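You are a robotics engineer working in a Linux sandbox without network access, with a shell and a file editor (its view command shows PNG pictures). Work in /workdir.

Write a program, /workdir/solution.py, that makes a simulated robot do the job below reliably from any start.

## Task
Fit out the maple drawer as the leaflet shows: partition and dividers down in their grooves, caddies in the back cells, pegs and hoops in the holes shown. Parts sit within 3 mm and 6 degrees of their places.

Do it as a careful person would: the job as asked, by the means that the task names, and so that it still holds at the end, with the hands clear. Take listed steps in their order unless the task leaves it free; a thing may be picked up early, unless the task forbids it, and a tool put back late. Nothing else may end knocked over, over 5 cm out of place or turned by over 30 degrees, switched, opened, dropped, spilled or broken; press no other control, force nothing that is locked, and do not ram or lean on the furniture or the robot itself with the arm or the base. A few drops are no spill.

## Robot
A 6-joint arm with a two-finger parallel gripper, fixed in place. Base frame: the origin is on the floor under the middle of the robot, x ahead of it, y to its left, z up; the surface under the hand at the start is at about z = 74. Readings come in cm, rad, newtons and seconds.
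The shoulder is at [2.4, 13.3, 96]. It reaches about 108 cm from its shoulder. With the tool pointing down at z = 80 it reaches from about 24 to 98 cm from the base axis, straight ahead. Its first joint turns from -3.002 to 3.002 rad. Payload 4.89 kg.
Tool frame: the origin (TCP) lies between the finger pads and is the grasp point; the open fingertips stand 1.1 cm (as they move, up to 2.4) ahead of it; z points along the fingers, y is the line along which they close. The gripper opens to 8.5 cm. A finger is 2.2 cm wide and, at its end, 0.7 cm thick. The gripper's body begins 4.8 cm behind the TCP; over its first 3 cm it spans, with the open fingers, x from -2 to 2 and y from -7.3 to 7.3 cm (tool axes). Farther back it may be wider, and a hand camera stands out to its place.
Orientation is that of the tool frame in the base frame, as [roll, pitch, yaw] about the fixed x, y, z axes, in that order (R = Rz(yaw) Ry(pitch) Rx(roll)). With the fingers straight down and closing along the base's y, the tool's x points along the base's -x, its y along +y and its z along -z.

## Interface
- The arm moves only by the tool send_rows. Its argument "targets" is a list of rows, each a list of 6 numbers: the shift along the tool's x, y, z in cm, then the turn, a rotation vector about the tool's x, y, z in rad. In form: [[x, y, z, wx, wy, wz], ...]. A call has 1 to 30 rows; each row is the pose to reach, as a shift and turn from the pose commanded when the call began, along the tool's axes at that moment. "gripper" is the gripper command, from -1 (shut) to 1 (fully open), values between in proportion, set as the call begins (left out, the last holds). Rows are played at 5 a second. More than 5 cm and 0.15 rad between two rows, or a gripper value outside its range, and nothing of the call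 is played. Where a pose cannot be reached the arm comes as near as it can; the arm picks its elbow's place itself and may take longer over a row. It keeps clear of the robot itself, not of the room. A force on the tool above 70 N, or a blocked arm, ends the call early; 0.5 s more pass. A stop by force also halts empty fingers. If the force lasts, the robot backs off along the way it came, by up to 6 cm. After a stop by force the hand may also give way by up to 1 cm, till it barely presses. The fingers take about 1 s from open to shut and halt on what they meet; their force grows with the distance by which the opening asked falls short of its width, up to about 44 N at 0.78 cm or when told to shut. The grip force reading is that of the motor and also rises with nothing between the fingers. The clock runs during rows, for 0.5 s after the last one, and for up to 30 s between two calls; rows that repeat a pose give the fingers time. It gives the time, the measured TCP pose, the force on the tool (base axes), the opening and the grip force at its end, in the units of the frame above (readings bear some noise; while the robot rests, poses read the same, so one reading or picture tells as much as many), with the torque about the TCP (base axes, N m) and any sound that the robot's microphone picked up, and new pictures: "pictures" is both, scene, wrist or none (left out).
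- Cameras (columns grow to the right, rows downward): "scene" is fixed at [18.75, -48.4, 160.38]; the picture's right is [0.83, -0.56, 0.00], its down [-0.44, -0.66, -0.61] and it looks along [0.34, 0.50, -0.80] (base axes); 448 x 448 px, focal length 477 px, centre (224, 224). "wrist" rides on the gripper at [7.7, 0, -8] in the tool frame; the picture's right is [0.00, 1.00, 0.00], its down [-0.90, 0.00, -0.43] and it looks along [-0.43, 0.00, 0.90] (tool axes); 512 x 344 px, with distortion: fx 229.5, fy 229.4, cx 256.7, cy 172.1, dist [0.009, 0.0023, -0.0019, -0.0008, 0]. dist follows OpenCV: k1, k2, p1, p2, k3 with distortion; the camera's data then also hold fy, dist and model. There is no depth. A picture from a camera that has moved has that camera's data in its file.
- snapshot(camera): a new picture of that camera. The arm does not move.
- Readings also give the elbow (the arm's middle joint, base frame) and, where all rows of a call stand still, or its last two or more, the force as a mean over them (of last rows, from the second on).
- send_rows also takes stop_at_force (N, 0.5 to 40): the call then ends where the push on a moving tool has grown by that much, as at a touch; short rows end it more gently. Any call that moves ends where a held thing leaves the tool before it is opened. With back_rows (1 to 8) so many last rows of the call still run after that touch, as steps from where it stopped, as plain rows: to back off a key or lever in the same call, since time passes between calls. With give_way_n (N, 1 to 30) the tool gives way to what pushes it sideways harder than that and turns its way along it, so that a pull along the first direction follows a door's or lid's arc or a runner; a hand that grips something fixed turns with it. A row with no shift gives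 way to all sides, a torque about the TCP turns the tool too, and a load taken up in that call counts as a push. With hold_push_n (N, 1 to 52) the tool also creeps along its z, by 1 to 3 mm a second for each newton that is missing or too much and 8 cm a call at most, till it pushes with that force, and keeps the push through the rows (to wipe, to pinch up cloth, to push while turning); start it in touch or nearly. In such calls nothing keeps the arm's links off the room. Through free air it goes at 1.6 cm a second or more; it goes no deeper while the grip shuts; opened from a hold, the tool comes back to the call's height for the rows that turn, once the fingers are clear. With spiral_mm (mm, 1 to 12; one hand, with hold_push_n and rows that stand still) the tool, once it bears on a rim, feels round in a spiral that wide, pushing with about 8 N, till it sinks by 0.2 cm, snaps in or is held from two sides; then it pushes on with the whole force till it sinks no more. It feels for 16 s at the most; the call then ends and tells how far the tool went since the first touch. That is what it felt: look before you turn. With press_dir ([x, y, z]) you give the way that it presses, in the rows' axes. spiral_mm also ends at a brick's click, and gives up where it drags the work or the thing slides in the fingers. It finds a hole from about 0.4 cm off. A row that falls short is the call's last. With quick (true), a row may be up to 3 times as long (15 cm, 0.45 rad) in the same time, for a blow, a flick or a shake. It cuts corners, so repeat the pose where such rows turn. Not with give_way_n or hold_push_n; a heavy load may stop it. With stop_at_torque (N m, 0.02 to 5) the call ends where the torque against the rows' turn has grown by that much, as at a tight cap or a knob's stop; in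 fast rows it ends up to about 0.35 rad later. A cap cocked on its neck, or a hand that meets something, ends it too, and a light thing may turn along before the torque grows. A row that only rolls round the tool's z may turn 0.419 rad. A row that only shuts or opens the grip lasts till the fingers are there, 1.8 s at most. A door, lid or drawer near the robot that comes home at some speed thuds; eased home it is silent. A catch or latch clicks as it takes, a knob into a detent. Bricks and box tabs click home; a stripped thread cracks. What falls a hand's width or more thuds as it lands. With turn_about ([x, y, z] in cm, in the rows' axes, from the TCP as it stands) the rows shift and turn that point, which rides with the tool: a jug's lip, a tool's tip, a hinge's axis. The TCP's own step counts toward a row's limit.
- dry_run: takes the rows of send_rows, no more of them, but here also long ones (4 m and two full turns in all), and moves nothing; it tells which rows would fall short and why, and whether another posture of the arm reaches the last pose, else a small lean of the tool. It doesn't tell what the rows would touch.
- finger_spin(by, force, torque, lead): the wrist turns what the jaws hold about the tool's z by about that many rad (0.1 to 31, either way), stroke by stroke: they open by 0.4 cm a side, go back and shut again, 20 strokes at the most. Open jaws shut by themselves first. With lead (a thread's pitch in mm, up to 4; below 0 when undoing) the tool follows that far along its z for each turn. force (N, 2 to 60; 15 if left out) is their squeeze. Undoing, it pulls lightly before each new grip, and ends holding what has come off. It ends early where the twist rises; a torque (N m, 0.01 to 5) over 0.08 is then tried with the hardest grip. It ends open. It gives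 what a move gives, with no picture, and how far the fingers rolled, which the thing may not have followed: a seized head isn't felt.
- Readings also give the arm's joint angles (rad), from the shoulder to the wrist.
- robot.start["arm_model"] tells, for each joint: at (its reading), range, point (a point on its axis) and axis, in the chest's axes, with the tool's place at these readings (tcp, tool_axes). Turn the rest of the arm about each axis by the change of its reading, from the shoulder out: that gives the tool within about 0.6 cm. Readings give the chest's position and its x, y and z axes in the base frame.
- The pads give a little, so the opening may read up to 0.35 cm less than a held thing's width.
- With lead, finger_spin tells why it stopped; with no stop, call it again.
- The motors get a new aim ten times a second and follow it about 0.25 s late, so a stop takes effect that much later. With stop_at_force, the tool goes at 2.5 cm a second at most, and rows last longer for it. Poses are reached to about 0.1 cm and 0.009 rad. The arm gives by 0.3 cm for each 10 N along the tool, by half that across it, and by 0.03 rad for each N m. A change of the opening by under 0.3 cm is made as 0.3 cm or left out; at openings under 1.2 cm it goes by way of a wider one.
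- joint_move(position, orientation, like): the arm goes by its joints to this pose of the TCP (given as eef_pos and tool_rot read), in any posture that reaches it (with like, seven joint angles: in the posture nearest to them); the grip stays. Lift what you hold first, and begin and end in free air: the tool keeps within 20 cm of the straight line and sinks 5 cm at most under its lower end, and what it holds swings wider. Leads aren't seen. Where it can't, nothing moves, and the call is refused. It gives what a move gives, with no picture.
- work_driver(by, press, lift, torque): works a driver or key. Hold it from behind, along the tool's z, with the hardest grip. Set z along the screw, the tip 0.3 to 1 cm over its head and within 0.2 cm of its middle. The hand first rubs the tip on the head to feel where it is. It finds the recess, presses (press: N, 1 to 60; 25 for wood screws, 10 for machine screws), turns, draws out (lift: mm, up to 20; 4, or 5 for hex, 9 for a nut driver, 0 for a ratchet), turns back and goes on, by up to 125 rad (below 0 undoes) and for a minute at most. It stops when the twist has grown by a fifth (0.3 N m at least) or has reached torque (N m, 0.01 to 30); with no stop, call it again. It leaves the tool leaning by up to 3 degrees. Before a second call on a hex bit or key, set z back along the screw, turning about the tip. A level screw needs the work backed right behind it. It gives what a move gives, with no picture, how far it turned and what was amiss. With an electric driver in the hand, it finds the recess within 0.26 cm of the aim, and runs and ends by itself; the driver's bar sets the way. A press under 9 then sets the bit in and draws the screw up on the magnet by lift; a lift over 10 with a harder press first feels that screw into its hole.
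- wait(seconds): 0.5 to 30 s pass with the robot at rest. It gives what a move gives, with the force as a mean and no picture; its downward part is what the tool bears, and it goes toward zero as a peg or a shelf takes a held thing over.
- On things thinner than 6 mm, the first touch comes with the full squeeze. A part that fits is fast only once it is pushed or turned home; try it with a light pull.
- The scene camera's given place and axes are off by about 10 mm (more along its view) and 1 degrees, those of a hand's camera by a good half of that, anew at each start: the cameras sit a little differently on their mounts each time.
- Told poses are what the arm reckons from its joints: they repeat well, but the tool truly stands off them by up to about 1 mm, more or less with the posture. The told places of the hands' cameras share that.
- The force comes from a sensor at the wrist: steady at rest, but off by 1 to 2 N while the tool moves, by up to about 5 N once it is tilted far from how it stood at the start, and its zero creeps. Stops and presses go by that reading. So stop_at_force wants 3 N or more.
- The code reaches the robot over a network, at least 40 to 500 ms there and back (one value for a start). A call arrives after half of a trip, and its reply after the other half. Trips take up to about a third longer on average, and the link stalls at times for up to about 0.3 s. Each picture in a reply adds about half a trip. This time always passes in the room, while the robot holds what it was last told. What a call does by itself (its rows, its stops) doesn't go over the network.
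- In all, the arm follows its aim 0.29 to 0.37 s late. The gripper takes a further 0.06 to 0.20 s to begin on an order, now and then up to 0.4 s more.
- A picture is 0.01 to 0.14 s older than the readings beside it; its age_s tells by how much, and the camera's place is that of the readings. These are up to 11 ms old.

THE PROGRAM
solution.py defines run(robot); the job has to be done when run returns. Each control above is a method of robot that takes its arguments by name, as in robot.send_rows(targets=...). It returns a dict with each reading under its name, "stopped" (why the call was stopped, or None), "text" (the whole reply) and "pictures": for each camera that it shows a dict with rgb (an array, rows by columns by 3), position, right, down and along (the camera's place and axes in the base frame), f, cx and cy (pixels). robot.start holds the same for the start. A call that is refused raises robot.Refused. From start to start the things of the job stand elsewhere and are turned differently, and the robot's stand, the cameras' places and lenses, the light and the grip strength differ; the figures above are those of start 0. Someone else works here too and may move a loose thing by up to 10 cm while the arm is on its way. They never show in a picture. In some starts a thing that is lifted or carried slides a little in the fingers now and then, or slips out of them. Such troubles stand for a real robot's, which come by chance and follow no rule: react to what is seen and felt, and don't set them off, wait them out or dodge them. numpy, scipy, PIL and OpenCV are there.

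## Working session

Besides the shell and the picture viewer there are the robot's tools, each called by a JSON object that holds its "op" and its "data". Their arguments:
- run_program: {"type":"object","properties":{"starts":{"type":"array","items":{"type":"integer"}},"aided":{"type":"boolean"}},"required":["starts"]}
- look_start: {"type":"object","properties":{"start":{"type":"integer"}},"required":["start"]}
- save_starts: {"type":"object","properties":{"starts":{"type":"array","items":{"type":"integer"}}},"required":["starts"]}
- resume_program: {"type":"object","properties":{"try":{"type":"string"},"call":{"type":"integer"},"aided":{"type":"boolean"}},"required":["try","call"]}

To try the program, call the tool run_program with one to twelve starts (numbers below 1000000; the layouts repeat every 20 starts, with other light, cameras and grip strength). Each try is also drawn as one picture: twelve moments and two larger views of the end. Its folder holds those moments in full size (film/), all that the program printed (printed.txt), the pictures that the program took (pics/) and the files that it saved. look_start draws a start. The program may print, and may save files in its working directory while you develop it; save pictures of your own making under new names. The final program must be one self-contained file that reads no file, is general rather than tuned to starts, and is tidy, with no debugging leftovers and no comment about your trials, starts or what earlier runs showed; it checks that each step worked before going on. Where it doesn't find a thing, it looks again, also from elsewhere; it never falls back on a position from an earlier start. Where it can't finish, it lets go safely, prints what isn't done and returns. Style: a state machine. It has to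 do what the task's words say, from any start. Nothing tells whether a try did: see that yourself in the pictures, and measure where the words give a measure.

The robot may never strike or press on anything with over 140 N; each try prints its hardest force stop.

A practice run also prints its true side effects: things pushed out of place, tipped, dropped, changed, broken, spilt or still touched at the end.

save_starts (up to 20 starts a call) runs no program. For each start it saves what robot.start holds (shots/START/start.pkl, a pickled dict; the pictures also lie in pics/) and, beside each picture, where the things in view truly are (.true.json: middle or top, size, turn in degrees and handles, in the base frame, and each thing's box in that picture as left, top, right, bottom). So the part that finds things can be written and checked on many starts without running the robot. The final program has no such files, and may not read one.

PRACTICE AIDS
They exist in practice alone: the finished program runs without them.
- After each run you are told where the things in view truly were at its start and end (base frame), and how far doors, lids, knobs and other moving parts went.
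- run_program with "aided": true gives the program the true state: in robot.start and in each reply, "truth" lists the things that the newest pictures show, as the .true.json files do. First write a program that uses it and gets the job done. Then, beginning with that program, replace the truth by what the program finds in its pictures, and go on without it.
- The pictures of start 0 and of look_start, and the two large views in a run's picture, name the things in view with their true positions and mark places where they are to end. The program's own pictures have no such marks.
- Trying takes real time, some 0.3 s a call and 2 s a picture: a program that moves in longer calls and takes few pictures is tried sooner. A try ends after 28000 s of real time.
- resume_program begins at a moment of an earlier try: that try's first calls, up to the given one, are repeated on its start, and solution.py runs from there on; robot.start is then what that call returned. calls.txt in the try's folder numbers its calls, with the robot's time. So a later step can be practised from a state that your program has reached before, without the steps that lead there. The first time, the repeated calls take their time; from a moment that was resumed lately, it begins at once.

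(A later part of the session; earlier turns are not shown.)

```bash
cd /workdir; cat src/g_world.py
```

```text
# ------------------------------------------------------------------------------ the parts and their places

Grip = collections.namedtuple("Grip", "tool width cost")
Slot = collections.namedtuple("Slot", "kind pose name")
X, Y, Z = np.eye(3)
BOTH_WAYS = [Frame(), level(0, 0, 0, np.pi)]
WIRE = 0.6


def grips(point, closing, width, depths, swings, shifts=(0.0,), approach=-Z, cost=0.0):
    """Tool poses in a part's frame: the fingertips pass the point by a depth, swung about the closing line."""
    found = []
    for depth, swing, shift, side in itertools.product(depths, mirrored(*swings) + [0], shifts, (1, -1)):
        y, z = side * closing, turn(swing * closing) @ approach
        x = cross(y, z)
        place = point + shift * cross(y, approach) + (depth - tip_reach(width)) * z
        found.append(Grip(Frame(place, np.c_[x, y, z]), width,
                          cost + abs(swing) + 1.5 * (depths[0] - depth) + 0.3 * abs(shift - shifts[0])))
    return found


def board_grips(thickness, shift):
    return grips([0, 0, -1.0], Y, thickness, (1.4, 0.5), (0.35, 0.7), (shift, -2.2, 2.2, -6.8, 6.8))


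def board_rescues(shape):
    """Grips for a fallen board: across its height from either face, and by its faces at any edge."""
    (length, thickness, height), found = np.round(shape.size, 1), []
    shifts = [0, *mirrored(2.2, 6.8, length / 2 - 2)]
    for side in (-1, 1):
        found += grips(shape.middle + side * (0.4 - thickness / 2) * -Y, Z, height, (0.25, 0.05, -0.15, -0.35),
                       (0.2, 0.35, 0.5), shifts, -side * Y, 1.0)
        found += grips(shape.middle + side * (height / 2 - 1) * Z, Y, thickness, (1.4, 0.5), (0.35, 0.7, 1.0),
                       shifts, -side * Z, 1.0)
        found += grips(shape.middle + side * (length / 2 - 1) * X, Y, thickness, (1.4,), (0.35, 0.7),
                       mirrored(1.2), -side * X, 1.0)
    return found


def hoop_grips(rolls):
    return [grip for roll in rolls for grip in grips([0, 0, 0], turn(roll * X) @ Y, 1.43, (1.35, 0.6), (0.3, 0.6),
                                                     approach=turn(roll * X) @ -Z, cost=abs(roll))]


def body_grips(point, closing, width, depths, approaches, shifts=(0.0,)):
    return [grip for approach in approaches
            for grip in grips(point, closing, width, depths, (0.25, 0.5), shifts, approach, 1.0)]


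class Kind:
    """A sort of thing.

    colour: its mean and spread beside the table's; rise: how high over the table it rests as supplied;
    holds: grips for putting it in; rescues: further grips for a fallen one; turns: the ways round it fits;
    lies: the ways it can be laid down; entry: how far over its goal it meets its place;
    play: the yaw that its place allows; wobble: its roll in the fingers.
    """

    def __init__(self, shape, colour, rise=0.0, holds=(), rescues=(), turns=BOTH_WAYS, lies=QUARTER_TURNS[1:3],
                 entry=6.1, play=0.0035, wobble=0.001):
        self.shape, self.colour, self.turns, self.lies = shape, colour, turns, lies
        self.entry, self.play, self.wobble = entry, play, wobble
        self.stances = [(np.eye(3), rise)] + [(QUARTER_TURNS[3], 0.06)] * (shape is PEG)
        self.grips = sorted(holds, key=lambda grip: grip.cost)
        self.all_grips = sorted([*holds, *rescues], key=lambda grip: grip.cost)
        self.sames = turns if shape is PEG else [Frame()]

    def squared(self, pose):
        """A round thing that leans is taken to be turned about its own z so that its y is level."""
        if self.shape is not PEG or abs(pose.R[2, 2]) > 0.99:
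            return pose
        return pose @ level(0, 0, 0, np.arctan2(-pose.R[2, 1], -pose.R[2, 0]))

    def rested(self, pose):
        """The nearest pose in which the thing rests."""
        pose = self.squared(pose)
        axes, rise = max(self.stances, key=lambda stance: stance[0][2] @ pose.R[2])
        x, y, _ = pose(self.shape.middle)
        return level(x, y, TABLE_Z + rise, Frame(R=pose.R @ axes.T).yaw) @ self.shape.lying(axes)


PARTITIONS = Kind(PARTITION, ((0.43, -0.16, -0.7), (0.07, 0.12, 0.45)), 0.8, board_grips(1.2, 0),
                  board_rescues(PARTITION), [Frame()])
LONGS = Kind(LONG_DIVIDER, ((0.36, -0.16, -0.1), (0.08, 0.09, 0.45)), 0.8, board_grips(0.8, 0),
             board_rescues(LONG_DIVIDER))
CROSSES = Kind(CROSS_DIVIDER, ((0.58, -0.31, -0.42), (0.08, 0.11, 0.4)), 0.8, board_grips(0.8, 1.3),
               board_rescues(CROSS_DIVIDER))
CADDIES = Kind(CADDY, ((0.14, 0.1, -0.6), (0.055, 0.06, 0.55)), 0.0,
               grips([0, 0, -0.9], Y, 1.2, (1.1, 0.5), (0.3, 0.6, 0.85))
               + grips([0, 0, -0.9], X, 3.4, (0.9, 0.5), (0.3, 0.6, 0.85), cost=2.0),
               body_grips([0, 0, -0.9], Y, 1.2, (0.9, 0), (X, -X))
               + body_grips([0, 0, -0.9], X, 3.4, (1.0, 0.4), (Y, -Y))
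               + body_grips([0, 0, -5.5], X, 5.26, (0.5, -0.7), (Z, Y, -Y))
               + body_grips([0, 0, -5.5], Y, 7.26, (0.3, -0.6), (Z, X, -X))
               + [grip for side in (-1, 1) for point, closing, width, approach, shifts in (
                   ([0, 3.5 * side, -5.5], X, 5.26, Y, [0]), ([0, 3.5 * side, -5.5], Z, 3.8, Y, [0]),
                   ([2.5 * side, 0, -5.5], Z, 3.8, X, mirrored(1.9)))
                  for grip in body_grips(point, closing, width, (1.5, 0.7), [-side * approach], shifts)],
               lies=QUARTER_TURNS[:5], play=0.02)
HOOPS = Kind(HOOP, ((0.19, 0.1, -0.43), (0.045, 0.055, 0.33)), 0.6,
             hoop_grips((0, -0.3, 0.3, -0.6, 0.6, -0.9, 0.9))
             + [grip for side in (-1, 1) for grip in grips([6.45 * side, 0, -2.6], X, WIRE, (0.7, 0.3, 0.05, -0.2),
                                                           (0.4, 0.7, 0.85, 0.95, 1.05, 1.15), cost=3.0)],
             hoop_grips(mirrored(1.2, 1.57, 1.9, 2.3, 2.7, 3.1))
             + [grip for side, z in itertools.product((-6.45, 6.45), (-3, -5.4))
                for grip in body_grips([side, 0, z], X, WIRE, (1.0, 0.5), (Y, -Y))]
             + [grip for x in (-4.2, 4.2) for grip in body_grips([x, 0, 0], Z, WIRE, (1.0, 0.5), (Y, -Y))],
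             entry=0.9, play=0.007, wobble=0.01)
PEGS = Kind(PEG, ((0.44, -0.17, -0.62), (0.08, 0.1, 0.35)), 0.0,
            grips([0, 0, -1.3], Y, 1.97, (0.8,), (0.25, 0.5))
            + grips([0, 0, -2.0], Y, 1.97, (0.6, 0.35, 0.15), (0.5, 0.8, 0.95, 1.1, 1.25), cost=0.5)
            + grips([0, 0, -1.0], Y, 1.97, (0.5, 0.2), (0.25, 0.5), cost=2.5),
            body_grips([0, 0, -3.5], Y, 1.97, (0.8, 0.45), [X], (0, *mirrored(1.5, 2.7)))
            + body_grips([0, 0, -5.5], Y, 1.97, (0.8,), [Z])
            + [grip for skew, roll in itertools.product((0, *mirrored(0.11, 0.22)), (0, 0.13))
               for grip in grips(PEG.middle, turn(roll * Z) @ turn(skew * X) @ Z, 7.25, (0.7, 0.45), (),
                                 (0, *mirrored(0.3, 0.6)), turn(roll * Z) @ X, 3.0 + 5 * abs(skew))],
            [level(0, 0, 0, yaw) for yaw in np.arange(24) * np.pi / 12], QUARTER_TURNS[::3], entry=0.9, play=1.0)
FIXTURES = [Kind(LEAFLET, ((0.19, 0.06, 0.3), (0.06, 0.06, 0.28))),
            Kind(HOOP_BOARD, ((0.23, -0.14, 0.38), (0.04, 0.05, 0.2)))]
BOARDS = [PARTITIONS, LONGS, CROSSES]

# The leaflet's steps in their order, in the drawer's frame.
SLOTS = ([Slot(PARTITIONS, level(0, 9.645, 5.0), "partition")]
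         + [Slot(LONGS, level(0, y, 4.6), "long divider") for y in (16.5, 22.905)]
         + [Slot(CROSSES, level(x, 19.73, 4.6, np.pi / 2), "cross divider") for x in (4.4, -4.4)]
         + [Slot(CADDIES, level(8.65, y, 6.4, np.pi / 2), "caddy") for y in (13.17, 19.7, 26.17)]
         + [Slot(HOOPS, level(x, 0, 7.25, np.pi / 2), "hoop") for x in (10, 6, 2)]
         + [Slot(PEGS, level(x, y, 6.6), "peg") for x in (-2, -10) for y in (6.45, -2.15)])
# Flat tops of the drawer's walls.
RIMS = [level(0, -9.7, RIM), level(0, 29.8, RIM), level(13.26, 10, RIM, np.pi / 2)]
STOCK = collections.Counter(FIXTURES + [slot.kind for slot in SLOTS])


class Part:
    """A thing that has been found. One that lies askew keeps its pictures, as one alone does not place it."""

    def __init__(self, kind, pose, views=()):
        self.kind, self.shape, self.pose, self.views, self.slot = kind, kind.shape, pose, list(views), None

    @property
    def askew(self):
        return bool(self.views)

    @property
    def middle(self):
        return self.pose(self.shape.middle)


# ------------------------------------------------------------------------------ what is known of the table

SEEN = 0.48
# The least edge support and colour share for a thing to be worth another look, and to count as found.
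# The second pair is for fallen things, whose faces may be lit differently.
LIKELY, PLAIN = [(0.36, 0.5), (0.55, -0.3)], [(SEEN, 0.05), (0.66, -0.25)]
RESTING = np.array([0.5, 0.5, 0.03, 0.003, 0.003, 0.1])
ASKEW = np.array([0.5, 0.5, 0.5, 0.1, 0.1, 0.1])
SEATED = np.array([0.2, 0.06, 0.1, 0.002, 0.002, 0.003])
# Ways a part can slip in the fingers: how much less likely that is than a slide downward, its spread along the
# tool's x and z and about its y, and the shifts, slides and swings to start from.
SLIPS = [(0.03, (0.1, 0.02, 0.003), (-0.6, -0.3, 0.3, 0.6), [0], [0]),
         (0.0, (0.005, 0.15, 0.003), [0], np.arange(0.3, 2.5, 0.2), [0]),
         (0.08, (0.3, 0.4, 0.05), [0], np.arange(-0.5, 2.1, 0.5), np.arange(-0.4, 0.41, 0.1))]


def along(axes, spread):
    """A spread of shifts and turns, given along other axes."""
    return np.sqrt(np.reshape(spread, (2, 3)) ** 2 @ axes ** 2).ravel()


def nearest(poses, pose):
    """The one of the poses that is most like a given one."""
    return max(poses, key=lambda other: np.sum(other.R * pose.R) - 0.1 * norm(other.p - pose.p))


def solid_of(things):
    return sum((shape.solid.placed(pose) for shape, pose in things), Solid())


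class Obstacles:
    """The table and the things on it."""

    def __init__(self, things, floor=TABLE_Z):
        self.solid, self.floor = solid_of(things), floor
        self.skin = np.concatenate([pose(shape.skin) for shape, pose in things] + [np.zeros((1, 3))])

    def gap(self, shape, pose):
        """About how far a shape at this pose stays from everything."""
        points, skin = pose(shape.skin), pose.local(self.skin)
        skin = skin[(np.abs(skin - shape.middle) < shape.size / 2 + 1.5).all(1)]
        low = points[points[:, 2] < TABLE_Z + 11]
        near = self.solid.near(pose(shape.middle), norm(shape.size) / 2)
        return min(shape.solid.distance(skin).min(initial=9), near.distance(low).min(initial=9),
                   points[:, 2].min() - self.floor)

    @staticmethod
    def cells(points):
        return tuple(np.clip(points[:, :2] + 100.5, 0, 259).astype(int).T)

    def heights(self):
        heights = np.full((260, 260), TABLE_Z, np.float32)
        np.maximum.at(heights, self.cells(self.skin), self.skin[:, 2])
        return ndimage.maximum_filter(heights, 5)

    def rise(self, points):
        """How far these points have to go up to be over everything."""
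        return (self.heights[self.cells(points)] - points[:, 2]).max()


class World:
    """The things found so far.

    lost: places where missing things may be, the latest last; berths: where the boards and hoops stood at first.
    Since a part was last put down, failures: the places and widths of the grips tried on fallen parts;
    blocked: the poses that the tool did not get to for something in its way.
    """

    def __init__(self):
        self.lens, self.drawer, self.table, self.rack = Lens(), None, None, None
        self.parts, self.lost, self.berths, self.failures, self.blocked = [], [], [], [], []

    def things(self, without=None):
        things = [(DRAWER, self.drawer), (RACK, self.rack)]
        things += [(part.shape, part.pose) for part in self.parts if part is not without]
        return [(shape, pose) for shape, pose in things if pose]

    def screen(self, without=None):
        return solid_of(self.things(without))

    def missing(self, kind):
        return STOCK[kind] - sum(part.kind is kind for part in self.parts)

    def empty_slots(self):
        return [slot for slot in SLOTS if all(part.slot is not slot for part in self.parts)]

    def next_slot(self, part):
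        return part.slot or next(slot for slot in self.empty_slots() if slot.kind is part.kind)

    def in_drawer(self, part):
        return (np.abs(self.drawer.local(part.middle) - DRAWER.middle) < DRAWER.size / 2)[:2].all()

    def without(self, parts):
        other = copy.copy(self)
        other.parts = [part for part in self.parts if part not in parts]
        return other

    def goals(self, slot):
        return [self.drawer @ slot.pose @ way for way in slot.kind.turns]

    def seated(self, pose, slot):
        """Whether a pose is that of a slot."""
        goal = nearest(self.goals(slot), pose)
        if slot.kind is PEGS:
            return norm(pose(PEG.middle) - goal(PEG.middle)) < 0.55 and pose.R[2, 2] > 0.996
        return norm(pose.p - goal.p) < 0.35 and norm(goal.step_to(pose)[3:]) < 0.08

    def seat(self, part, slot):
        part.slot, part.pose, part.views = slot, nearest(self.goals(slot), part.pose), []

    def forget(self, part):
        self.parts.remove(part)
        self.suspect(part.middle)

    def suspect(self, point):
        self.lost = [other for other in self.lost if norm((other - point)[:2]) > 8] + [point]

    def track_drawer(self, views):
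        """Follow the drawer, and the parts in it; False if the pictures show that it is not where it was."""
        screen = solid_of(self.things()[1:])
        pose = fit_edges(views, DRAWER, self.drawer, [0.5, 0.5, 0, 0, 0, 0.03], (6, 3, 2), screen)
        matches = [match_holes(view, pose, 0.25) for view in views]
        hits, by_holes = edge_hits(views, DRAWER, pose, screen), sum(len(match.holes) for match in matches) >= 8
        log("   drawer edges", self.drawer.step_to(pose)[[0, 1, 5]] * [1, 1, 1000], "sup %.2f n %d" % (edge_support(views, DRAWER, pose, screen), len(hits)), [len(m.holes) for m in matches], pose.step_to(fit_holes(matches, pose))[[0, 1, 5]] * [1, 1, 1000] if by_holes else "")  #dev
        if len(hits) > 40 and hits.mean() < (0.4 if by_holes or len(views) == 1 else 0.62):
            return False
        if by_holes or len(hits) > 40:
            self.move_drawer(fit_holes(matches, pose) if by_holes else pose)
        return True

    def move_drawer(self, pose):
        for part in self.parts:
            if part.slot:
                part.pose = pose @ self.drawer.inverse() @ part.pose
        self.drawer = pose

    def find_drawer(self, views):
        pose = best_drawer(views, [pose for view in views for pose, _ in grid_guesses(view)])
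        if pose:
            self.move_drawer(pose)
        return bool(pose) and self.track_drawer(views)

    def track(self, part, views, earlier=(), least=0.42):
        """Follow a part in new pictures, with the help of earlier ones; False if they show that it has gone."""
        screen = self.screen(part)
        spread = ASKEW if part.askew else along(part.pose.R, RESTING)
        both = [*(part.views or earlier), *views]
        pose = fit_edges(both, part.shape, part.pose, spread, (7, 4, 2), screen)
        hits, colour = edge_hits(views, part.shape, pose, screen), colour_share(views, part.kind, pose, screen)
        log("   track", nm(part), "sup %.2f col %.2f n %d" % (hits.sum() / max(len(hits), 1), colour, len(hits)), "step", pose.p - part.pose.p, "%.3f" % norm(part.pose.step_to(pose)[3:]), "err", terr(part, pose))  #dev
        if len(hits) < 35:
            return True
        if part.kind is PEGS: log("     pin", "%.1f %.1f" % (pin_votes(both, pose, screen), pin_votes(both, pose @ PEG.turned(HALF_TURNS[2]), screen)))  #dev
        if hits.mean() < least - 0.1 * (colour > 0.5) or part.kind is PEGS and reversed_peg(both, pose, screen):
            return False
        part.pose = part.kind.squared(pose)
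        if part.askew:
            part.views = (part.views + views)[-6:]
            self.brought_to_rest(part)
        return True

    def fit_seated(self, part, slot, views):
        return fit_edges(views, part.shape, nearest(self.goals(slot), part.pose), SEATED, (5, 3, 2), self.screen(part))

    def sits(self, part, slot, views):
        """Whether the pictures show a part in a slot. Several of them also tell whether it is all the way down."""
        screen, pose = self.screen(part), self.fit_seated(part, slot, views)
        support, colour = edge_support(views, part.shape, pose, screen), colour_share(views, part.kind, pose, screen)
        log("   sits", nm(part), "sup %.2f col %.2f" % (support, colour), (self.drawer @ slot.pose).local(pose.p))  #dev
        if len(views) > 1:
            other = fit_edges(views, part.shape, pose.raised(0.5), ASKEW, (5, 3, 2), screen)
            log("     or", "sup %.2f" % edge_support(views, part.shape, other, screen), pose.step_to(other))  #dev
            if not self.seated(other, slot) and edge_support(views, part.shape, other, screen) > support + 0.15:
                return False
        if part.kind is PEGS and reversed_peg(views, pose, screen):
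            return False
        if part.kind in (HOOPS, PEGS):
            return support > 0.33 and support + 0.2 * colour > 0.42
        return support > (0.62 if len(views) == 1 and part.kind in BOARDS else 0.33) and colour > -0.85

    def in_sight(self, part, views):
        return len(edge_hits(views, part.shape, part.pose, self.screen(part))) > 60

    def confirm(self, part, views):
        if not self.in_sight(part, views):
            return True
        return self.sits(part, part.slot, views) if part.slot else self.track(part, views)

    def update(self, views, around=None, lenient=False):
        """Check what the pictures should show and look for what is missing; only around a point if one is given.

        Fallen things are looked for only near where they went missing, since other things may look like them.
        """
        if not self.track_drawer(views):
            self.find_drawer(views)
        near = [part for part in self.parts
                if around is None or part.shape.solid.distance(part.pose.local(around))[0] < 20]
        for part in [part for part in near if not self.confirm(part, views)]:
            self.forget(part)
        for kind in (3 if around is None else 2) * list(STOCK):
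            if self.missing(kind):
                self.find(kind, views, around, False)
            self.find_rack()
        for point, kind in itertools.product(self.lost[-2:] if around is None else [around], STOCK):
            if self.missing(kind) and kind not in FIXTURES and self.lost:
                self.find(kind, views, point, True, lenient)
        for slot in self.empty_slots():
            part = Part(slot.kind, self.goals(slot)[0])
            if self.missing(slot.kind) and self.in_sight(part, views) and self.sits(part, slot, views):
                self.seat(part, slot)
                self.parts.append(part)

    def find_rack(self):
        """The rack is told by the five boards that stand in it."""
        boards = [part for part in self.parts if part.kind in BOARDS and not part.slot]
        if not self.rack and len(boards) == 5:
            yaw = np.angle(np.sum([np.exp(2j * part.pose.yaw) for part in boards])) / 2
            self.rack = level(*np.mean([part.middle[:2] for part in boards], 0), TABLE_Z, yaw)
            self.berths += [(part.shape, self.rack @ level(0, 4.2 * round(self.rack.local(part.middle)[1] / 4.2), 0.8))
                            for part in boards]

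    def supported(self, part):
        """Whether a part is over the table and rests on it or on other things."""
        return self.table.holds(part.middle) and abs(Obstacles(self.things()).gap(part.shape, part.pose)) < 0.9

    def find(self, kind, views, around, askew, lenient=False):
        """Add the missing things of a kind that the pictures show, the plainest first; if lenient, likely ones too."""
        search = Search([Clues(view, self.things()) for view in views], kind, askew)
        cloud = self.table.cloud(around, np.inf if kind in FIXTURES else 112)
        found = list(filter(None, (self.polished(search, views, pose) for pose in search.candidates(cloud))))
        while found and self.missing(kind):
            screen = self.screen()
            found = [part for part in found if np.mean(screen.distance(part.pose(kind.shape.probes[0])) < 0) < 0.15
                     and (kind in FIXTURES or self.supported(part))]
            merits = np.reshape([(edge_support(views, kind.shape, part.pose, screen),
                                  colour_share(views, kind, part.pose, screen)) for part in found], (-1, 2))
            log("  find", nm(Part(kind, None)), askew, *["%.2f,%.2f/%.1f" % (*m, norm(terr(p, p.pose))) + "*" * int(p.askew) for m, p in sorted(zip(merits, found), key=lambda e: -e[0] @ [1, .4])[:4]])  #dev
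            likely, plain = (merits @ [1, 0.4] * (merits[:, None] > least[:1 + askew]).all(2).any(1)
                             for least in (LIKELY, LIKELY if lenient else PLAIN))
            if not plain.any():
                if askew and likely.any():
                    self.suspect(found[likely.argmax()].middle)
                return
            part = found.pop(plain.argmax())
            slots = [slot for slot in self.empty_slots() if slot.kind is kind and self.seated(part.pose, slot)]
            if slots:
                self.seat(part, slots[0])
            self.parts.append(part)

    def polished(self, search, views, pose):
        """A guess as a part, fitted to the edges and turned the right way round."""
        kind, shape, screen = search.kind, search.shape, self.screen()

        def fitted(start, spread, reaches=(3, 2)):
            return fit_edges(views, shape, start, spread, reaches, screen)

        def evidence(other):
            return (edge_hits(views, shape, other, screen) - 0.4).sum() + 2 * other.R[2, 2]

        pose = fitted(pose, ASKEW if search.fallen else along(pose.R, RESTING))
        if edge_support(views, shape, pose, screen) < 0.7 * SEEN:
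            return None
        pose = max((fitted(pose @ shape.turned(axes), ASKEW) for axes in HALF_TURNS),
                   key=lambda other: evidence(other) + (kind is PEGS and 20 * pin_votes(views, other, screen)))
        for _ in range(3 * search.fallen):
            steps = RANDOM.normal(size=(4, 6)) * np.r_[0.4, 0.4, 0.4, 0.7 / shape.radii]
            starts = [(pose @ shape.turned(turn(step[3:]))).shifted(step[:3]) for step in steps]
            pose = max([pose] + [fitted(start, 2 * ASKEW, (7, 4, 3, 2)) for start in starts], key=evidence)
        return self.brought_to_rest(Part(kind, kind.squared(pose), views))

    def brought_to_rest(self, part):
        """Take a part that seems askew to rest as usual, if its pictures bear that out nearly as well."""
        screen, pose = self.screen(part), part.kind.rested(part.pose)
        pose = fit_edges(part.views, part.shape, pose, along(pose.R, RESTING), (3, 2), screen)
        loose, resting = (edge_support(part.views, part.shape, other, screen) for other in (part.pose, pose))
        if resting > loose - 0.1:
            part.pose, part.views = pose, []
        return part

    def track_swivel(self, part, view):
        """Follow a hoop that may have turned about the wire or the sleeve that the fingers hold."""
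        pads, screen = part.pose.local(view.tool(2 * Z)), self.screen(part)
        line, axis, _ = min(HOOP.rods, key=lambda rod: norm(rod[0] - pads).min())
        swivel, spread = 0.05 * np.r_[cross(line[0], axis), axis], [0.1] * 3 + [0.01] * 3

        def fitted(sag):
            pose = fit_edges([view], HOOP, part.pose @ hinged(line[0], sag * axis), spread, (5, 3, 2), screen, swivel)
            return (edge_hits([view], HOOP, pose, screen) - 0.25).sum() - 8 * abs(sag), pose

        merit, pose = max(map(fitted, np.arange(-20, 21) * 0.06), key=lambda fit: fit[0])
        log("   swivel", part.pose.step_to(pose)[3:], "%.0f" % merit, "err", terr(part, pose))  #dev
        if merit > 5:
            part.pose = pose

    def track_held(self, part, view, loose):
        """Follow a part in the fingers, where it may have slid, and swung too if it is loose; False if not seen."""
        if loose and part.kind is HOOPS:
            self.track_swivel(part, view)
        hold, screen = view.tool.inverse() @ part.pose, self.screen(part)

        def fitted(shift, slide, swing, slack):
            start = (view.tool.nudged([shift, 0, 0, 0, swing, 0]) @ hold).raised(-slide)
            spread = along(hold.R, [slack[0], 0.15, slack[1], part.kind.wobble, slack[2], part.kind.wobble])
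            pose = fit_edges([view], part.shape, start, spread, (5, 3, 2), screen)
            crosswise = edge_hits([view], part.shape, pose, screen, 0.7)
            merit = edge_support([view], part.shape, pose, screen) + (crosswise.sum() + 0.8) / (len(crosswise) + 2)
            return merit / 2, pose

        best = firm = fitted(0, 0, 0, (0.15, 0.15, 0.03) if loose else (0.02, 0.02, 0.003))
        notes = [best]  #dev
        for doubt, slack, *starts in SLIPS[:2 + loose]:
            merit, pose = max((fitted(*start, slack) for start in itertools.product(*starts)), key=lambda fit: fit[0])
            notes.append((merit, pose))  #dev
            merit -= doubt + np.clip(0.16 * norm(pose(part.shape.foot) - firm[1](part.shape.foot)), 0.085, 0.24)
            if merit > best[0]:
                best = merit, pose
        log("   held", nm(part), *["%s%.2f %s" % ("*" * (p is best[1]), s, ((view.tool.inverse() @ p @ hold.inverse()).step_to(Frame()) * [-1, -1, -1, -1000, -1000, -1000])[[0, 1, 2, 4]]) for s, p in notes], "err", terr(part, best[1]))  #dev
        self.notes = notes  #dev
        if best[0] > 0.27:
            part.pose = best[1]
        return best[0] > 0.27
```

```bash
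cd /workdir; cat src/b_arm.py; sed -n 1,211p src/b2_shapes.py
```

```text
# ------------------------------------------------------------------------------ the arm

JAW_WIDTHS = [0.0, 0.84, 1.71, 3.04, 4.25, 6.45, 8.53]
JAW_ORDERS = [-1.0, -0.8, -0.6, -0.3, 0.0, 0.5, 1.0]
CAMERA_ON_TOOL = np.array([7.7, 0.0, -8.0])
WRIST_TO_TCP, WRIST_LINK, SIDE_OFFSET, ARM_SPAN = 24.2, 10.0, 13.4, 81.6
ROLL_LIMIT = 3.05


def tip_reach(width):
    """How far the fingertips stand ahead of the TCP at this opening."""
    return 2.4 - 1.3 * (width / 8.5) ** 2.2


def tool_pose(reply):
    return Frame(reply["eef_pos"], Rotation.from_euler("xyz", reply["tool_rot"]).as_matrix())


class Arm:
    """Moves the tool through poses given in the base frame."""

    def __init__(self, robot):
        self.robot = robot
        self.shoulder = np.add(robot.start["chest position"], robot.start["arm_model"]["point"][0])
        self.read(robot.start)
        self.aim = self.pose

    def read(self, reply):
        self.reply = reply
        self.pose = tool_pose(reply)
        self.force = np.array(reply.get("mean force", reply["wrist_force"]), float)
        self.width = reply["width"]
        self.stopped = bool(reply["stopped"]) or any("out of reach" in key for key in reply)

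    def links(self, pose):
        """The wrist's middle, and the directions of its short link and of its offset to the side."""
        wrist = pose.p - WRIST_TO_TCP * pose.R[:, 2]
        x, y, _ = wrist - self.shoulder
        heading = np.arctan2(y, x) - np.arcsin(SIDE_OFFSET / max(np.hypot(x, y), 14.0))
        side = np.array([-np.sin(heading), np.cos(heading), 0.0])
        return wrist, unit(cross(side, pose.R[:, 2])), side

    def wrist_points(self, pose):
        wrist, link, side = self.links(pose)
        return wrist + np.cumsum([0 * link, WRIST_LINK * link, -SIDE_OFFSET * side], 0)

    def posture(self, pose):
        """The first joint's angle, the last joint's angle and the reach to spare at a pose."""
        wrist, link, side = self.links(pose)
        roll = np.arctan2(cross(link, pose.R[:, 0]) @ pose.R[:, 2], link @ pose.R[:, 0])
        span = norm(wrist + WRIST_LINK * link - SIDE_OFFSET * side - self.shoulder)
        return np.arctan2(-side[0], side[1]), roll, min(ARM_SPAN - span, span - 17.0)

    def reaches(self, pose, spare):
        _, roll, reach = self.posture(pose)
        return reach > spare and abs(roll) < ROLL_LIMIT - 0.1 * min(spare, 0.7)

    def drawn_in(self, pose):
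        """The pose, moved toward the shoulder as far as it takes to reach it."""
        inward = unit((self.shoulder - pose.p) * [1, 1, 0])
        poses = (pose.shifted(inward * way) for way in range(30))
        return next((other for other in poses if self.posture(other)[2] > 0.7), pose)

    def split(self, pose):
        """A pose as position, lean and a yaw counted the way the last joint can turn."""
        lean = unit(cross(-UP, pose.R[:, 2])) * angle(-UP, pose.R[:, 2])
        yaw = Frame(R=turn(-lean) @ pose.R @ DOWN).yaw
        heading, roll, _ = self.posture(pose)
        return np.r_[pose.p, lean, heading - roll + wrap(yaw - heading + roll)]

    def between(self, start, end, stride, swing):
        a, b = self.split(start), self.split(end)
        count = max(norm(b[:3] - a[:3]) / stride, (norm(b[3:6] - a[3:6]) + abs(b[6] - a[6])) / swing)
        count = max(1, int(np.ceil(count)))
        steps = [a + (b - a) * (k + 1) / count for k in range(count)]
        return [Frame(s[:3], turn(s[3:6]) @ spin(s[6]) @ DOWN) for s in steps]

    def play(self, poses, **options):
        """Send one call. Rows count from the robot's own aim, which is followed by where the tool comes to rest."""
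        rows = [[float(value) for value in self.aim.step_to(pose)] for pose in poses]
        self.read(self.robot.send_rows(targets=rows, **options))
        self.aim = self.pose if self.stopped or "hold_push_n" in options else poses[-1]
        if rows[-2:-1] == rows[-1:]:
            self.aim = self.aim.nudged(0.3 * self.aim.step_to(self.pose))
        return not self.stopped

    def move(self, *waypoints, stride=4.5, swing=0.13, rest=1, width=None, **options):
        """Go through the waypoints on straight lines; False if the arm was stopped on the way."""
        poses, start = [], self.aim
        for waypoint in waypoints:
            poses += self.between(start, waypoint, stride, swing)
            start = waypoint
        poses += [start] * rest
        if width is not None:
            options["gripper"] = float(np.interp(width, JAW_WIDTHS, JAW_ORDERS))
        while poses:
            count = 1
            while count < min(30, len(poses)) and norm(self.aim.step_to(poses[count])[3:]) < 2.0:
                count += 1
            batch, poses = poses[:count], poses[count:]
            if not self.play(batch, **options):
                return False
        return True

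    def feel(self, pose, force=5.0, stride=0.5):
        """Go slowly toward a pose; False if something was touched first."""
        return self.move(pose, stride=stride, stop_at_force=force)

    def jaws(self, width):
        return self.move(rest=3, width=width)

    def turned_as(self, pose, tolerances):
        return bool((np.abs(turn_vector(pose.R @ self.pose.R.T)) < tolerances).all())

    def settle(self, pose, tolerances):
        """Go to a pose till the tool's turn is right. The motors ignore tiny turns, so it swings in anew each time."""
        self.move(pose, stride=2.5, rest=2)
        for _ in range(3):
            if not self.stopped and not self.turned_as(pose, tolerances):
                self.move(pose @ Frame(R=turn(RANDOM.normal(size=3) * 0.012)), pose, rest=2)
        return not self.stopped

# ------------------------------------------------------------------------------ shapes

def across(axis):
    """Two unit vectors at right angles to an axis and to each other."""
    first = unit(cross(axis, np.eye(3)[np.argmin(np.abs(axis))]))
    return first, cross(axis, first)


def spaced(start, end, gap, inset=0.0):
    """Points along a line, at most `gap` apart, that keep `inset` away from its ends."""
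    start, end = np.array(start, float), np.array(end, float)
    length = norm(end - start)
    inset = min(inset, 0.3 * length)
    count = int(np.ceil((length - 2 * inset) / gap)) + 1
    return start + np.linspace(inset, length - inset, max(count, 2))[:, None] * unit(end - start)


def scattered(points, count):
    """The indices of so many points that lie far apart."""
    chosen, gaps = [], norm(points - points.mean(0))
    for _ in range(count):
        chosen.append(gaps.argmax())
        gaps = np.minimum(gaps, norm(points - points[chosen[-1]]))
    return chosen


class Solid:
    """A union of convex pieces, each the common part of six slabs (normal, offset, half width)."""

    def __init__(self, slabs=np.zeros((0, 6, 5))):
        self.slabs = np.asarray(slabs, np.float32)

    def __add__(self, other):
        return Solid(np.concatenate([self.slabs, other.slabs]))

    def placed(self, pose):
        normals = self.slabs[..., :3] @ pose.R.T
        return Solid(np.dstack([normals, self.slabs[..., 3] + normals @ pose.p, self.slabs[..., 4]]))

    def heights(self, points):
        flat = np.reshape(points, (-1, 3)).astype(np.float32)
        normals = self.slabs[..., :3].transpose(1, 0, 2)
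        return normals @ flat.T - self.slabs[..., 3].T[..., None]

    def gaps(self, points):
        """A lower bound of each piece's distance to each point; negative inside."""
        return (np.abs(self.heights(points)) - self.slabs[..., 4].T[..., None]).max(0)

    def distance(self, points):
        return self.gaps(points).min(0, initial=99.0)

    def near(self, point, radius):
        return Solid(self.slabs[self.gaps(point)[:, 0] < radius])

    def first_hit(self, eye, points):
        """How far along the line from the eye to each point the solid is met; 1 is at the point."""
        start, hits = self.heights(eye), []
        for batch in np.array_split(points, 1 + len(points) * len(self.slabs) // 40000):
            slope = self.heights(batch) - start
            slope[np.abs(slope) < 1e-6] = 1e-6
            middle, half = -start / slope, (self.slabs[..., 4].T[..., None] - 0.03) / np.abs(slope)
            enter, leave = (middle - half).max(0), (middle + half).min(0)
            hits.append(np.where((enter < leave) & (enter > 0.03), enter, 9.0).min(0, initial=9.0))
        return np.concatenate(hits)


class Shape:
    """Boxes (low corner, high corner[, pose]) and rods (end, end, radius) that make one body.

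    gap: the spacing of points on its edges; core: how deep its colour is sure; pivot: the middle of its thick part;
    radii: about how far it reaches from each of its axes.
    """

    def __init__(self, boxes=(), rods=(), gap=0.45, core=0.2, pivot=None):
        self.core = core
        slabs, edges, skin, self.rods, self.corners = [], [], [], [], []
        for low, high, *pose in boxes:
            pose = pose[0] if pose else Frame()
            middle, half = pose(np.add(low, high) / 2), np.abs(np.subtract(high, low)) / 2
            slabs.append([[*n, n @ middle, h] for n, h in zip(pose.R.T, half)] * 2)
            self.corners.append(pose(list(itertools.product(*zip(low, high)))))
            for axis, signs in itertools.product(range(3), itertools.product((-1, 1), repeat=2)):
                along, first, second = np.roll(pose.R.T, -axis, 0)
                length, *sides = np.roll(half, -axis)
                first, second = first * signs[0], second * signs[1]
                corner = middle + first * sides[0] + second * sides[1]
                ends = corner - along * length, corner + along * length
                edges += [[point, along, first, second] for point in spaced(*ends, gap, 0.15)]
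            ticks = [np.linspace(a, b, 2 + int(abs(b - a) / 1.3)) for a, b in zip(low, high)]
            grid = np.stack(np.meshgrid(*ticks), -1).reshape(-1, 3)
            skin += list(pose(grid[((grid == low) | (grid == high)).any(1)]))
        for start, end, radius in rods:
            start, end = np.array(start, float), np.array(end, float)
            axis, middle = unit(end - start), (start + end) / 2
            first, second = across(axis)
            spokes = [first * np.cos(a) + second * np.sin(a) for a in np.arange(20) * np.pi / 10]
            slabs.append([[*axis, axis @ middle, norm(end - start) / 2]]
                         + [[*n, n @ middle, 0.97 * radius] for n in spokes[:10:2]])
            for centre, out in ((start, -axis), (end, axis)):
                edges += [[centre + radius * n, cross(axis, n), n, out] for n in spokes if radius > 0.5]
            skin += [p + radius * n for p in spaced(start, end, max(0.6, radius))
                     for n in spokes[::2 if radius > 0.5 else 5]]
            self.rods.append((spaced(start, end, gap, 0.2), axis, radius))
        self.solid = Solid(slabs)
        point, along, first, second = np.array(edges).transpose(1, 0, 2)
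        sharp = ((self.solid.distance(point + 0.06 * (first - second)) > 0)
                 & (self.solid.distance(point + 0.06 * (second - first)) > 0))
        self.edges = point[sharp], along[sharp]
        self.skin = np.array(skin)
        self.middle, self.size = (self.skin.min(0) + self.skin.max(0)) / 2, np.ptp(self.skin, axis=0)
        self.foot, self.pivot = self.middle - self.size[2] / 2 * UP, np.array(pivot or self.middle)
        self.radii = norm(self.size * (1 - np.eye(3))) / 3

    def turned(self, axes):
        """The pose that turns the shape about its pivot."""
        return Frame(self.pivot - axes @ self.pivot, axes)

    def lying(self, axes):
        """The pose with these axes that has the shape's middle over the origin and its lowest point at zero."""
        return Frame(-axes @ self.middle - ((self.skin - self.middle) @ axes[2]).min() * UP, axes)

    def probes(self):
        """A few points deeper in the shape than its core, and a few on its edges and wires with their directions."""
        random = np.random.default_rng(0)
        cloud = self.middle + self.size * random.uniform(-0.5, 0.5, (6000, 3))
        wires = [(line, np.tile(axis, (len(line), 1))) for line, axis, radius in self.rods if radius < 0.5]
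        points, directions = map(np.concatenate, zip(self.edges, *wires))
        chosen = scattered(points, 40)
        inner = cloud[self.solid.distance(cloud) < -self.core]
        return inner[scattered(inner, 20)], points[chosen], directions[chosen]

    def outline(self, eye):
        """Points on the edges and contours seen from the eye, and their directions."""
        points, directions = [self.edges[0]], [self.edges[1]]
        for line, axis, radius in self.rods:
            ray = cross(axis, cross(eye - line[0], axis))
            lean = min(radius / max(norm(ray), 1e-6), 1.0)
            for side in (-1, 1):
                points.append(line + radius * (side * np.sqrt(1 - lean ** 2) * cross(axis, unit(ray))
                                               + lean * unit(ray)))
                directions.append(np.tile(axis, (len(line), 1)))
        points, directions = np.concatenate(points), np.concatenate(directions)
        seen = self.solid.first_hit(eye, points) >= 1
        return points[seen], directions[seen]


def blocks(xs, ys, zs):
    """Boxes for all combinations of the spans (from, to, from, to, ...) along the three axes."""
    spans = [list(zip(cuts[::2], cuts[1::2])) for cuts in (xs, ys, zs)]
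    return [tuple(zip(*box)) for box in itertools.product(*spans)]


def mirrored(*cuts):
    return [-cut for cut in cuts[::-1]] + list(cuts)


def strut(start, end, half_x, half_width):
    """A box between two points (y, z) of the tool's closing plane."""
    (y0, z0), (y1, z1) = start, end
    pose = Frame([0, y0, z0], turn([np.arctan2(z1 - z0, y1 - y0), 0, 0]))
    return (-half_x, -0.3, -half_width), (half_x, np.hypot(y1 - y0, z1 - z0) + 0.3, half_width), pose


@functools.lru_cache(None)
def hand_shape(width):
    """The gripper, the camera and the wrist in the tool frame."""
    tip, half = tip_reach(width), width / 2
    boxes = [((7.0, -1.8, -12.0), (10.4, 1.8, -8.0)), ((3.0, -0.9, -13.5), (8.0, 0.9, -10.0)),
             ((-5.9, -2.0, -12.0), (-3.0, 2.0, -7.4)), ((-2.0, -3.7, -8.0), (2.0, 3.7, -4.8))]
    for side in (-1, 1):
        joint, knuckle = (side * (half + 2.5), tip - 5.1), (side * (5.5 + 0.085 * width), -6.3 - 0.28 * width)
        boxes += [((-1.1, side * half, tip - 3.8), (1.1, side * (half + 0.72), tip)),
                  strut((side * (half + 0.7), tip - 2.7), joint, 1.1, 0.55), strut(joint, knuckle, 1.4, 0.65),
                  strut((side * (half + 0.8), tip - 4.4), (side * 1.3, -7.7), 2.0, 0.7)]
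    return Shape(boxes, [((0, 0, -7.3), (0, 0, -19), 4.0), ((0, 0, -19), (0, 0, -29), 5.0)], gap=9.0)


# Each part's frame has its origin in the middle of its top or handle, z up.
PARTITION = Shape(blocks(mirrored(13), (-0.6, 0.2), (-6, 0)) + blocks(mirrored(3.93, 4.87, 13), (0.2, 0.6), (-6, 0)))
LONG_DIVIDER = Shape(blocks(mirrored(13), mirrored(0.4), (-5.6, -2.8))
                     + blocks(mirrored(3.93, 4.87, 13), mirrored(0.4), (-2.8, 0)))
CROSS_DIVIDER = Shape(blocks(mirrored(9.8), mirrored(0.4), (-2.8, 0))
                      + blocks(mirrored(2.73, 3.67, 9.8), mirrored(0.4), (-5.6, -2.8)))
CADDY = Shape(blocks(mirrored(2.63), mirrored(3.38, 3.63), (-7.4, -3.6))
              + blocks(mirrored(2.38, 2.63), mirrored(3.63), (-7.4, -3.6))
              + blocks(mirrored(2.63), mirrored(3.63), (-7.4, -7.1))
              + blocks(mirrored(2.35), mirrored(0.2), (-7.2, -1.75))
              + blocks(mirrored(1.7), mirrored(0.53), (-1.75, -0.05)), gap=0.35, core=0.06)
HOOP = Shape(rods=[((-2.2, 0, 0), (2.2, 0, 0), 0.73)] + [
    ((s * a[0], 0, a[1]), (s * b[0], 0, b[1]), radius) for s in (-1, 1) for a, b, radius in (
        ((2.2, 0), (5.2, 0), 0.23), ((5.2, 0), (6.08, -0.37), 0.23), ((6.08, -0.37), (6.45, -1.25), 0.23),
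        ((6.45, -1.25), (6.45, -6.97), 0.23), ((6.45, -6.97), (6.45, -7.22), 0.76),
        ((6.45, -7.22), (6.45, -8.12), 0.25))], gap=0.35, core=0.35, pivot=(0, 0, 0))
HOOP_PINS = np.array([(-6.45, 0, -8.12), (6.45, 0, -8.12)])
PEG = Shape(rods=[((0, 0, -0.25), (0, 0, -0.85), 0.8), ((0, 0, -0.65), (0, 0, -6.56), 0.98),
                  ((0, 0, -6.56), (0, 0, -7.5), 0.3)], gap=0.3, core=0.35, pivot=(0, 0, -3.4))

RIM = 5.08
DRAWER = Shape(blocks(mirrored(13.21), (-8.96, 29.75), (-2.2, -1)) + blocks(mirrored(12.51), (-8.96, 8.98), (-1, 0))
               + blocks(mirrored(14.01), (-10.45, -8.96, 29.75, 30.54), (-2.2, RIM))
               + blocks(mirrored(13.21, 14.01), (-8.96, 29.75), (-2.2, RIM))
               + blocks(mirrored(12.51, 13.21), (-8.96, 9.01, 10.28, 16.06, 16.94, 22.46, 23.34, 29.07), (-1, RIM))
               + blocks(mirrored(3.96, 4.83, 13.21), (29.07, 29.75), (-1, RIM))
               + blocks((-15.82, -14.01), (-11.39, 31.49), (-2.2, 6.22)), gap=0.8)
HOLES = np.array([(4.0 * (row - 2.5), 4.3 * (column - 1.5), 0) for row in range(6) for column in range(4)])
RACK = Shape(blocks(mirrored(8.5), mirrored(10.4), (0, 0.8))
             + blocks(mirrored(6.1, 7.9), mirrored(0.57, 3.63, 4.77, 7.83, 8.97, 10.4), (0.8, 2.3)), gap=0.8)
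HOOP_BOARD = Shape(blocks(mirrored(9.8), mirrored(9.8), (0, 1.5)), gap=0.8)
LEAFLET = Shape([((0, -21, 0), (0.2, 21, 30.3), Frame(R=turn([0, np.pi / 6, 0])))], gap=1.5, core=0.04)
```

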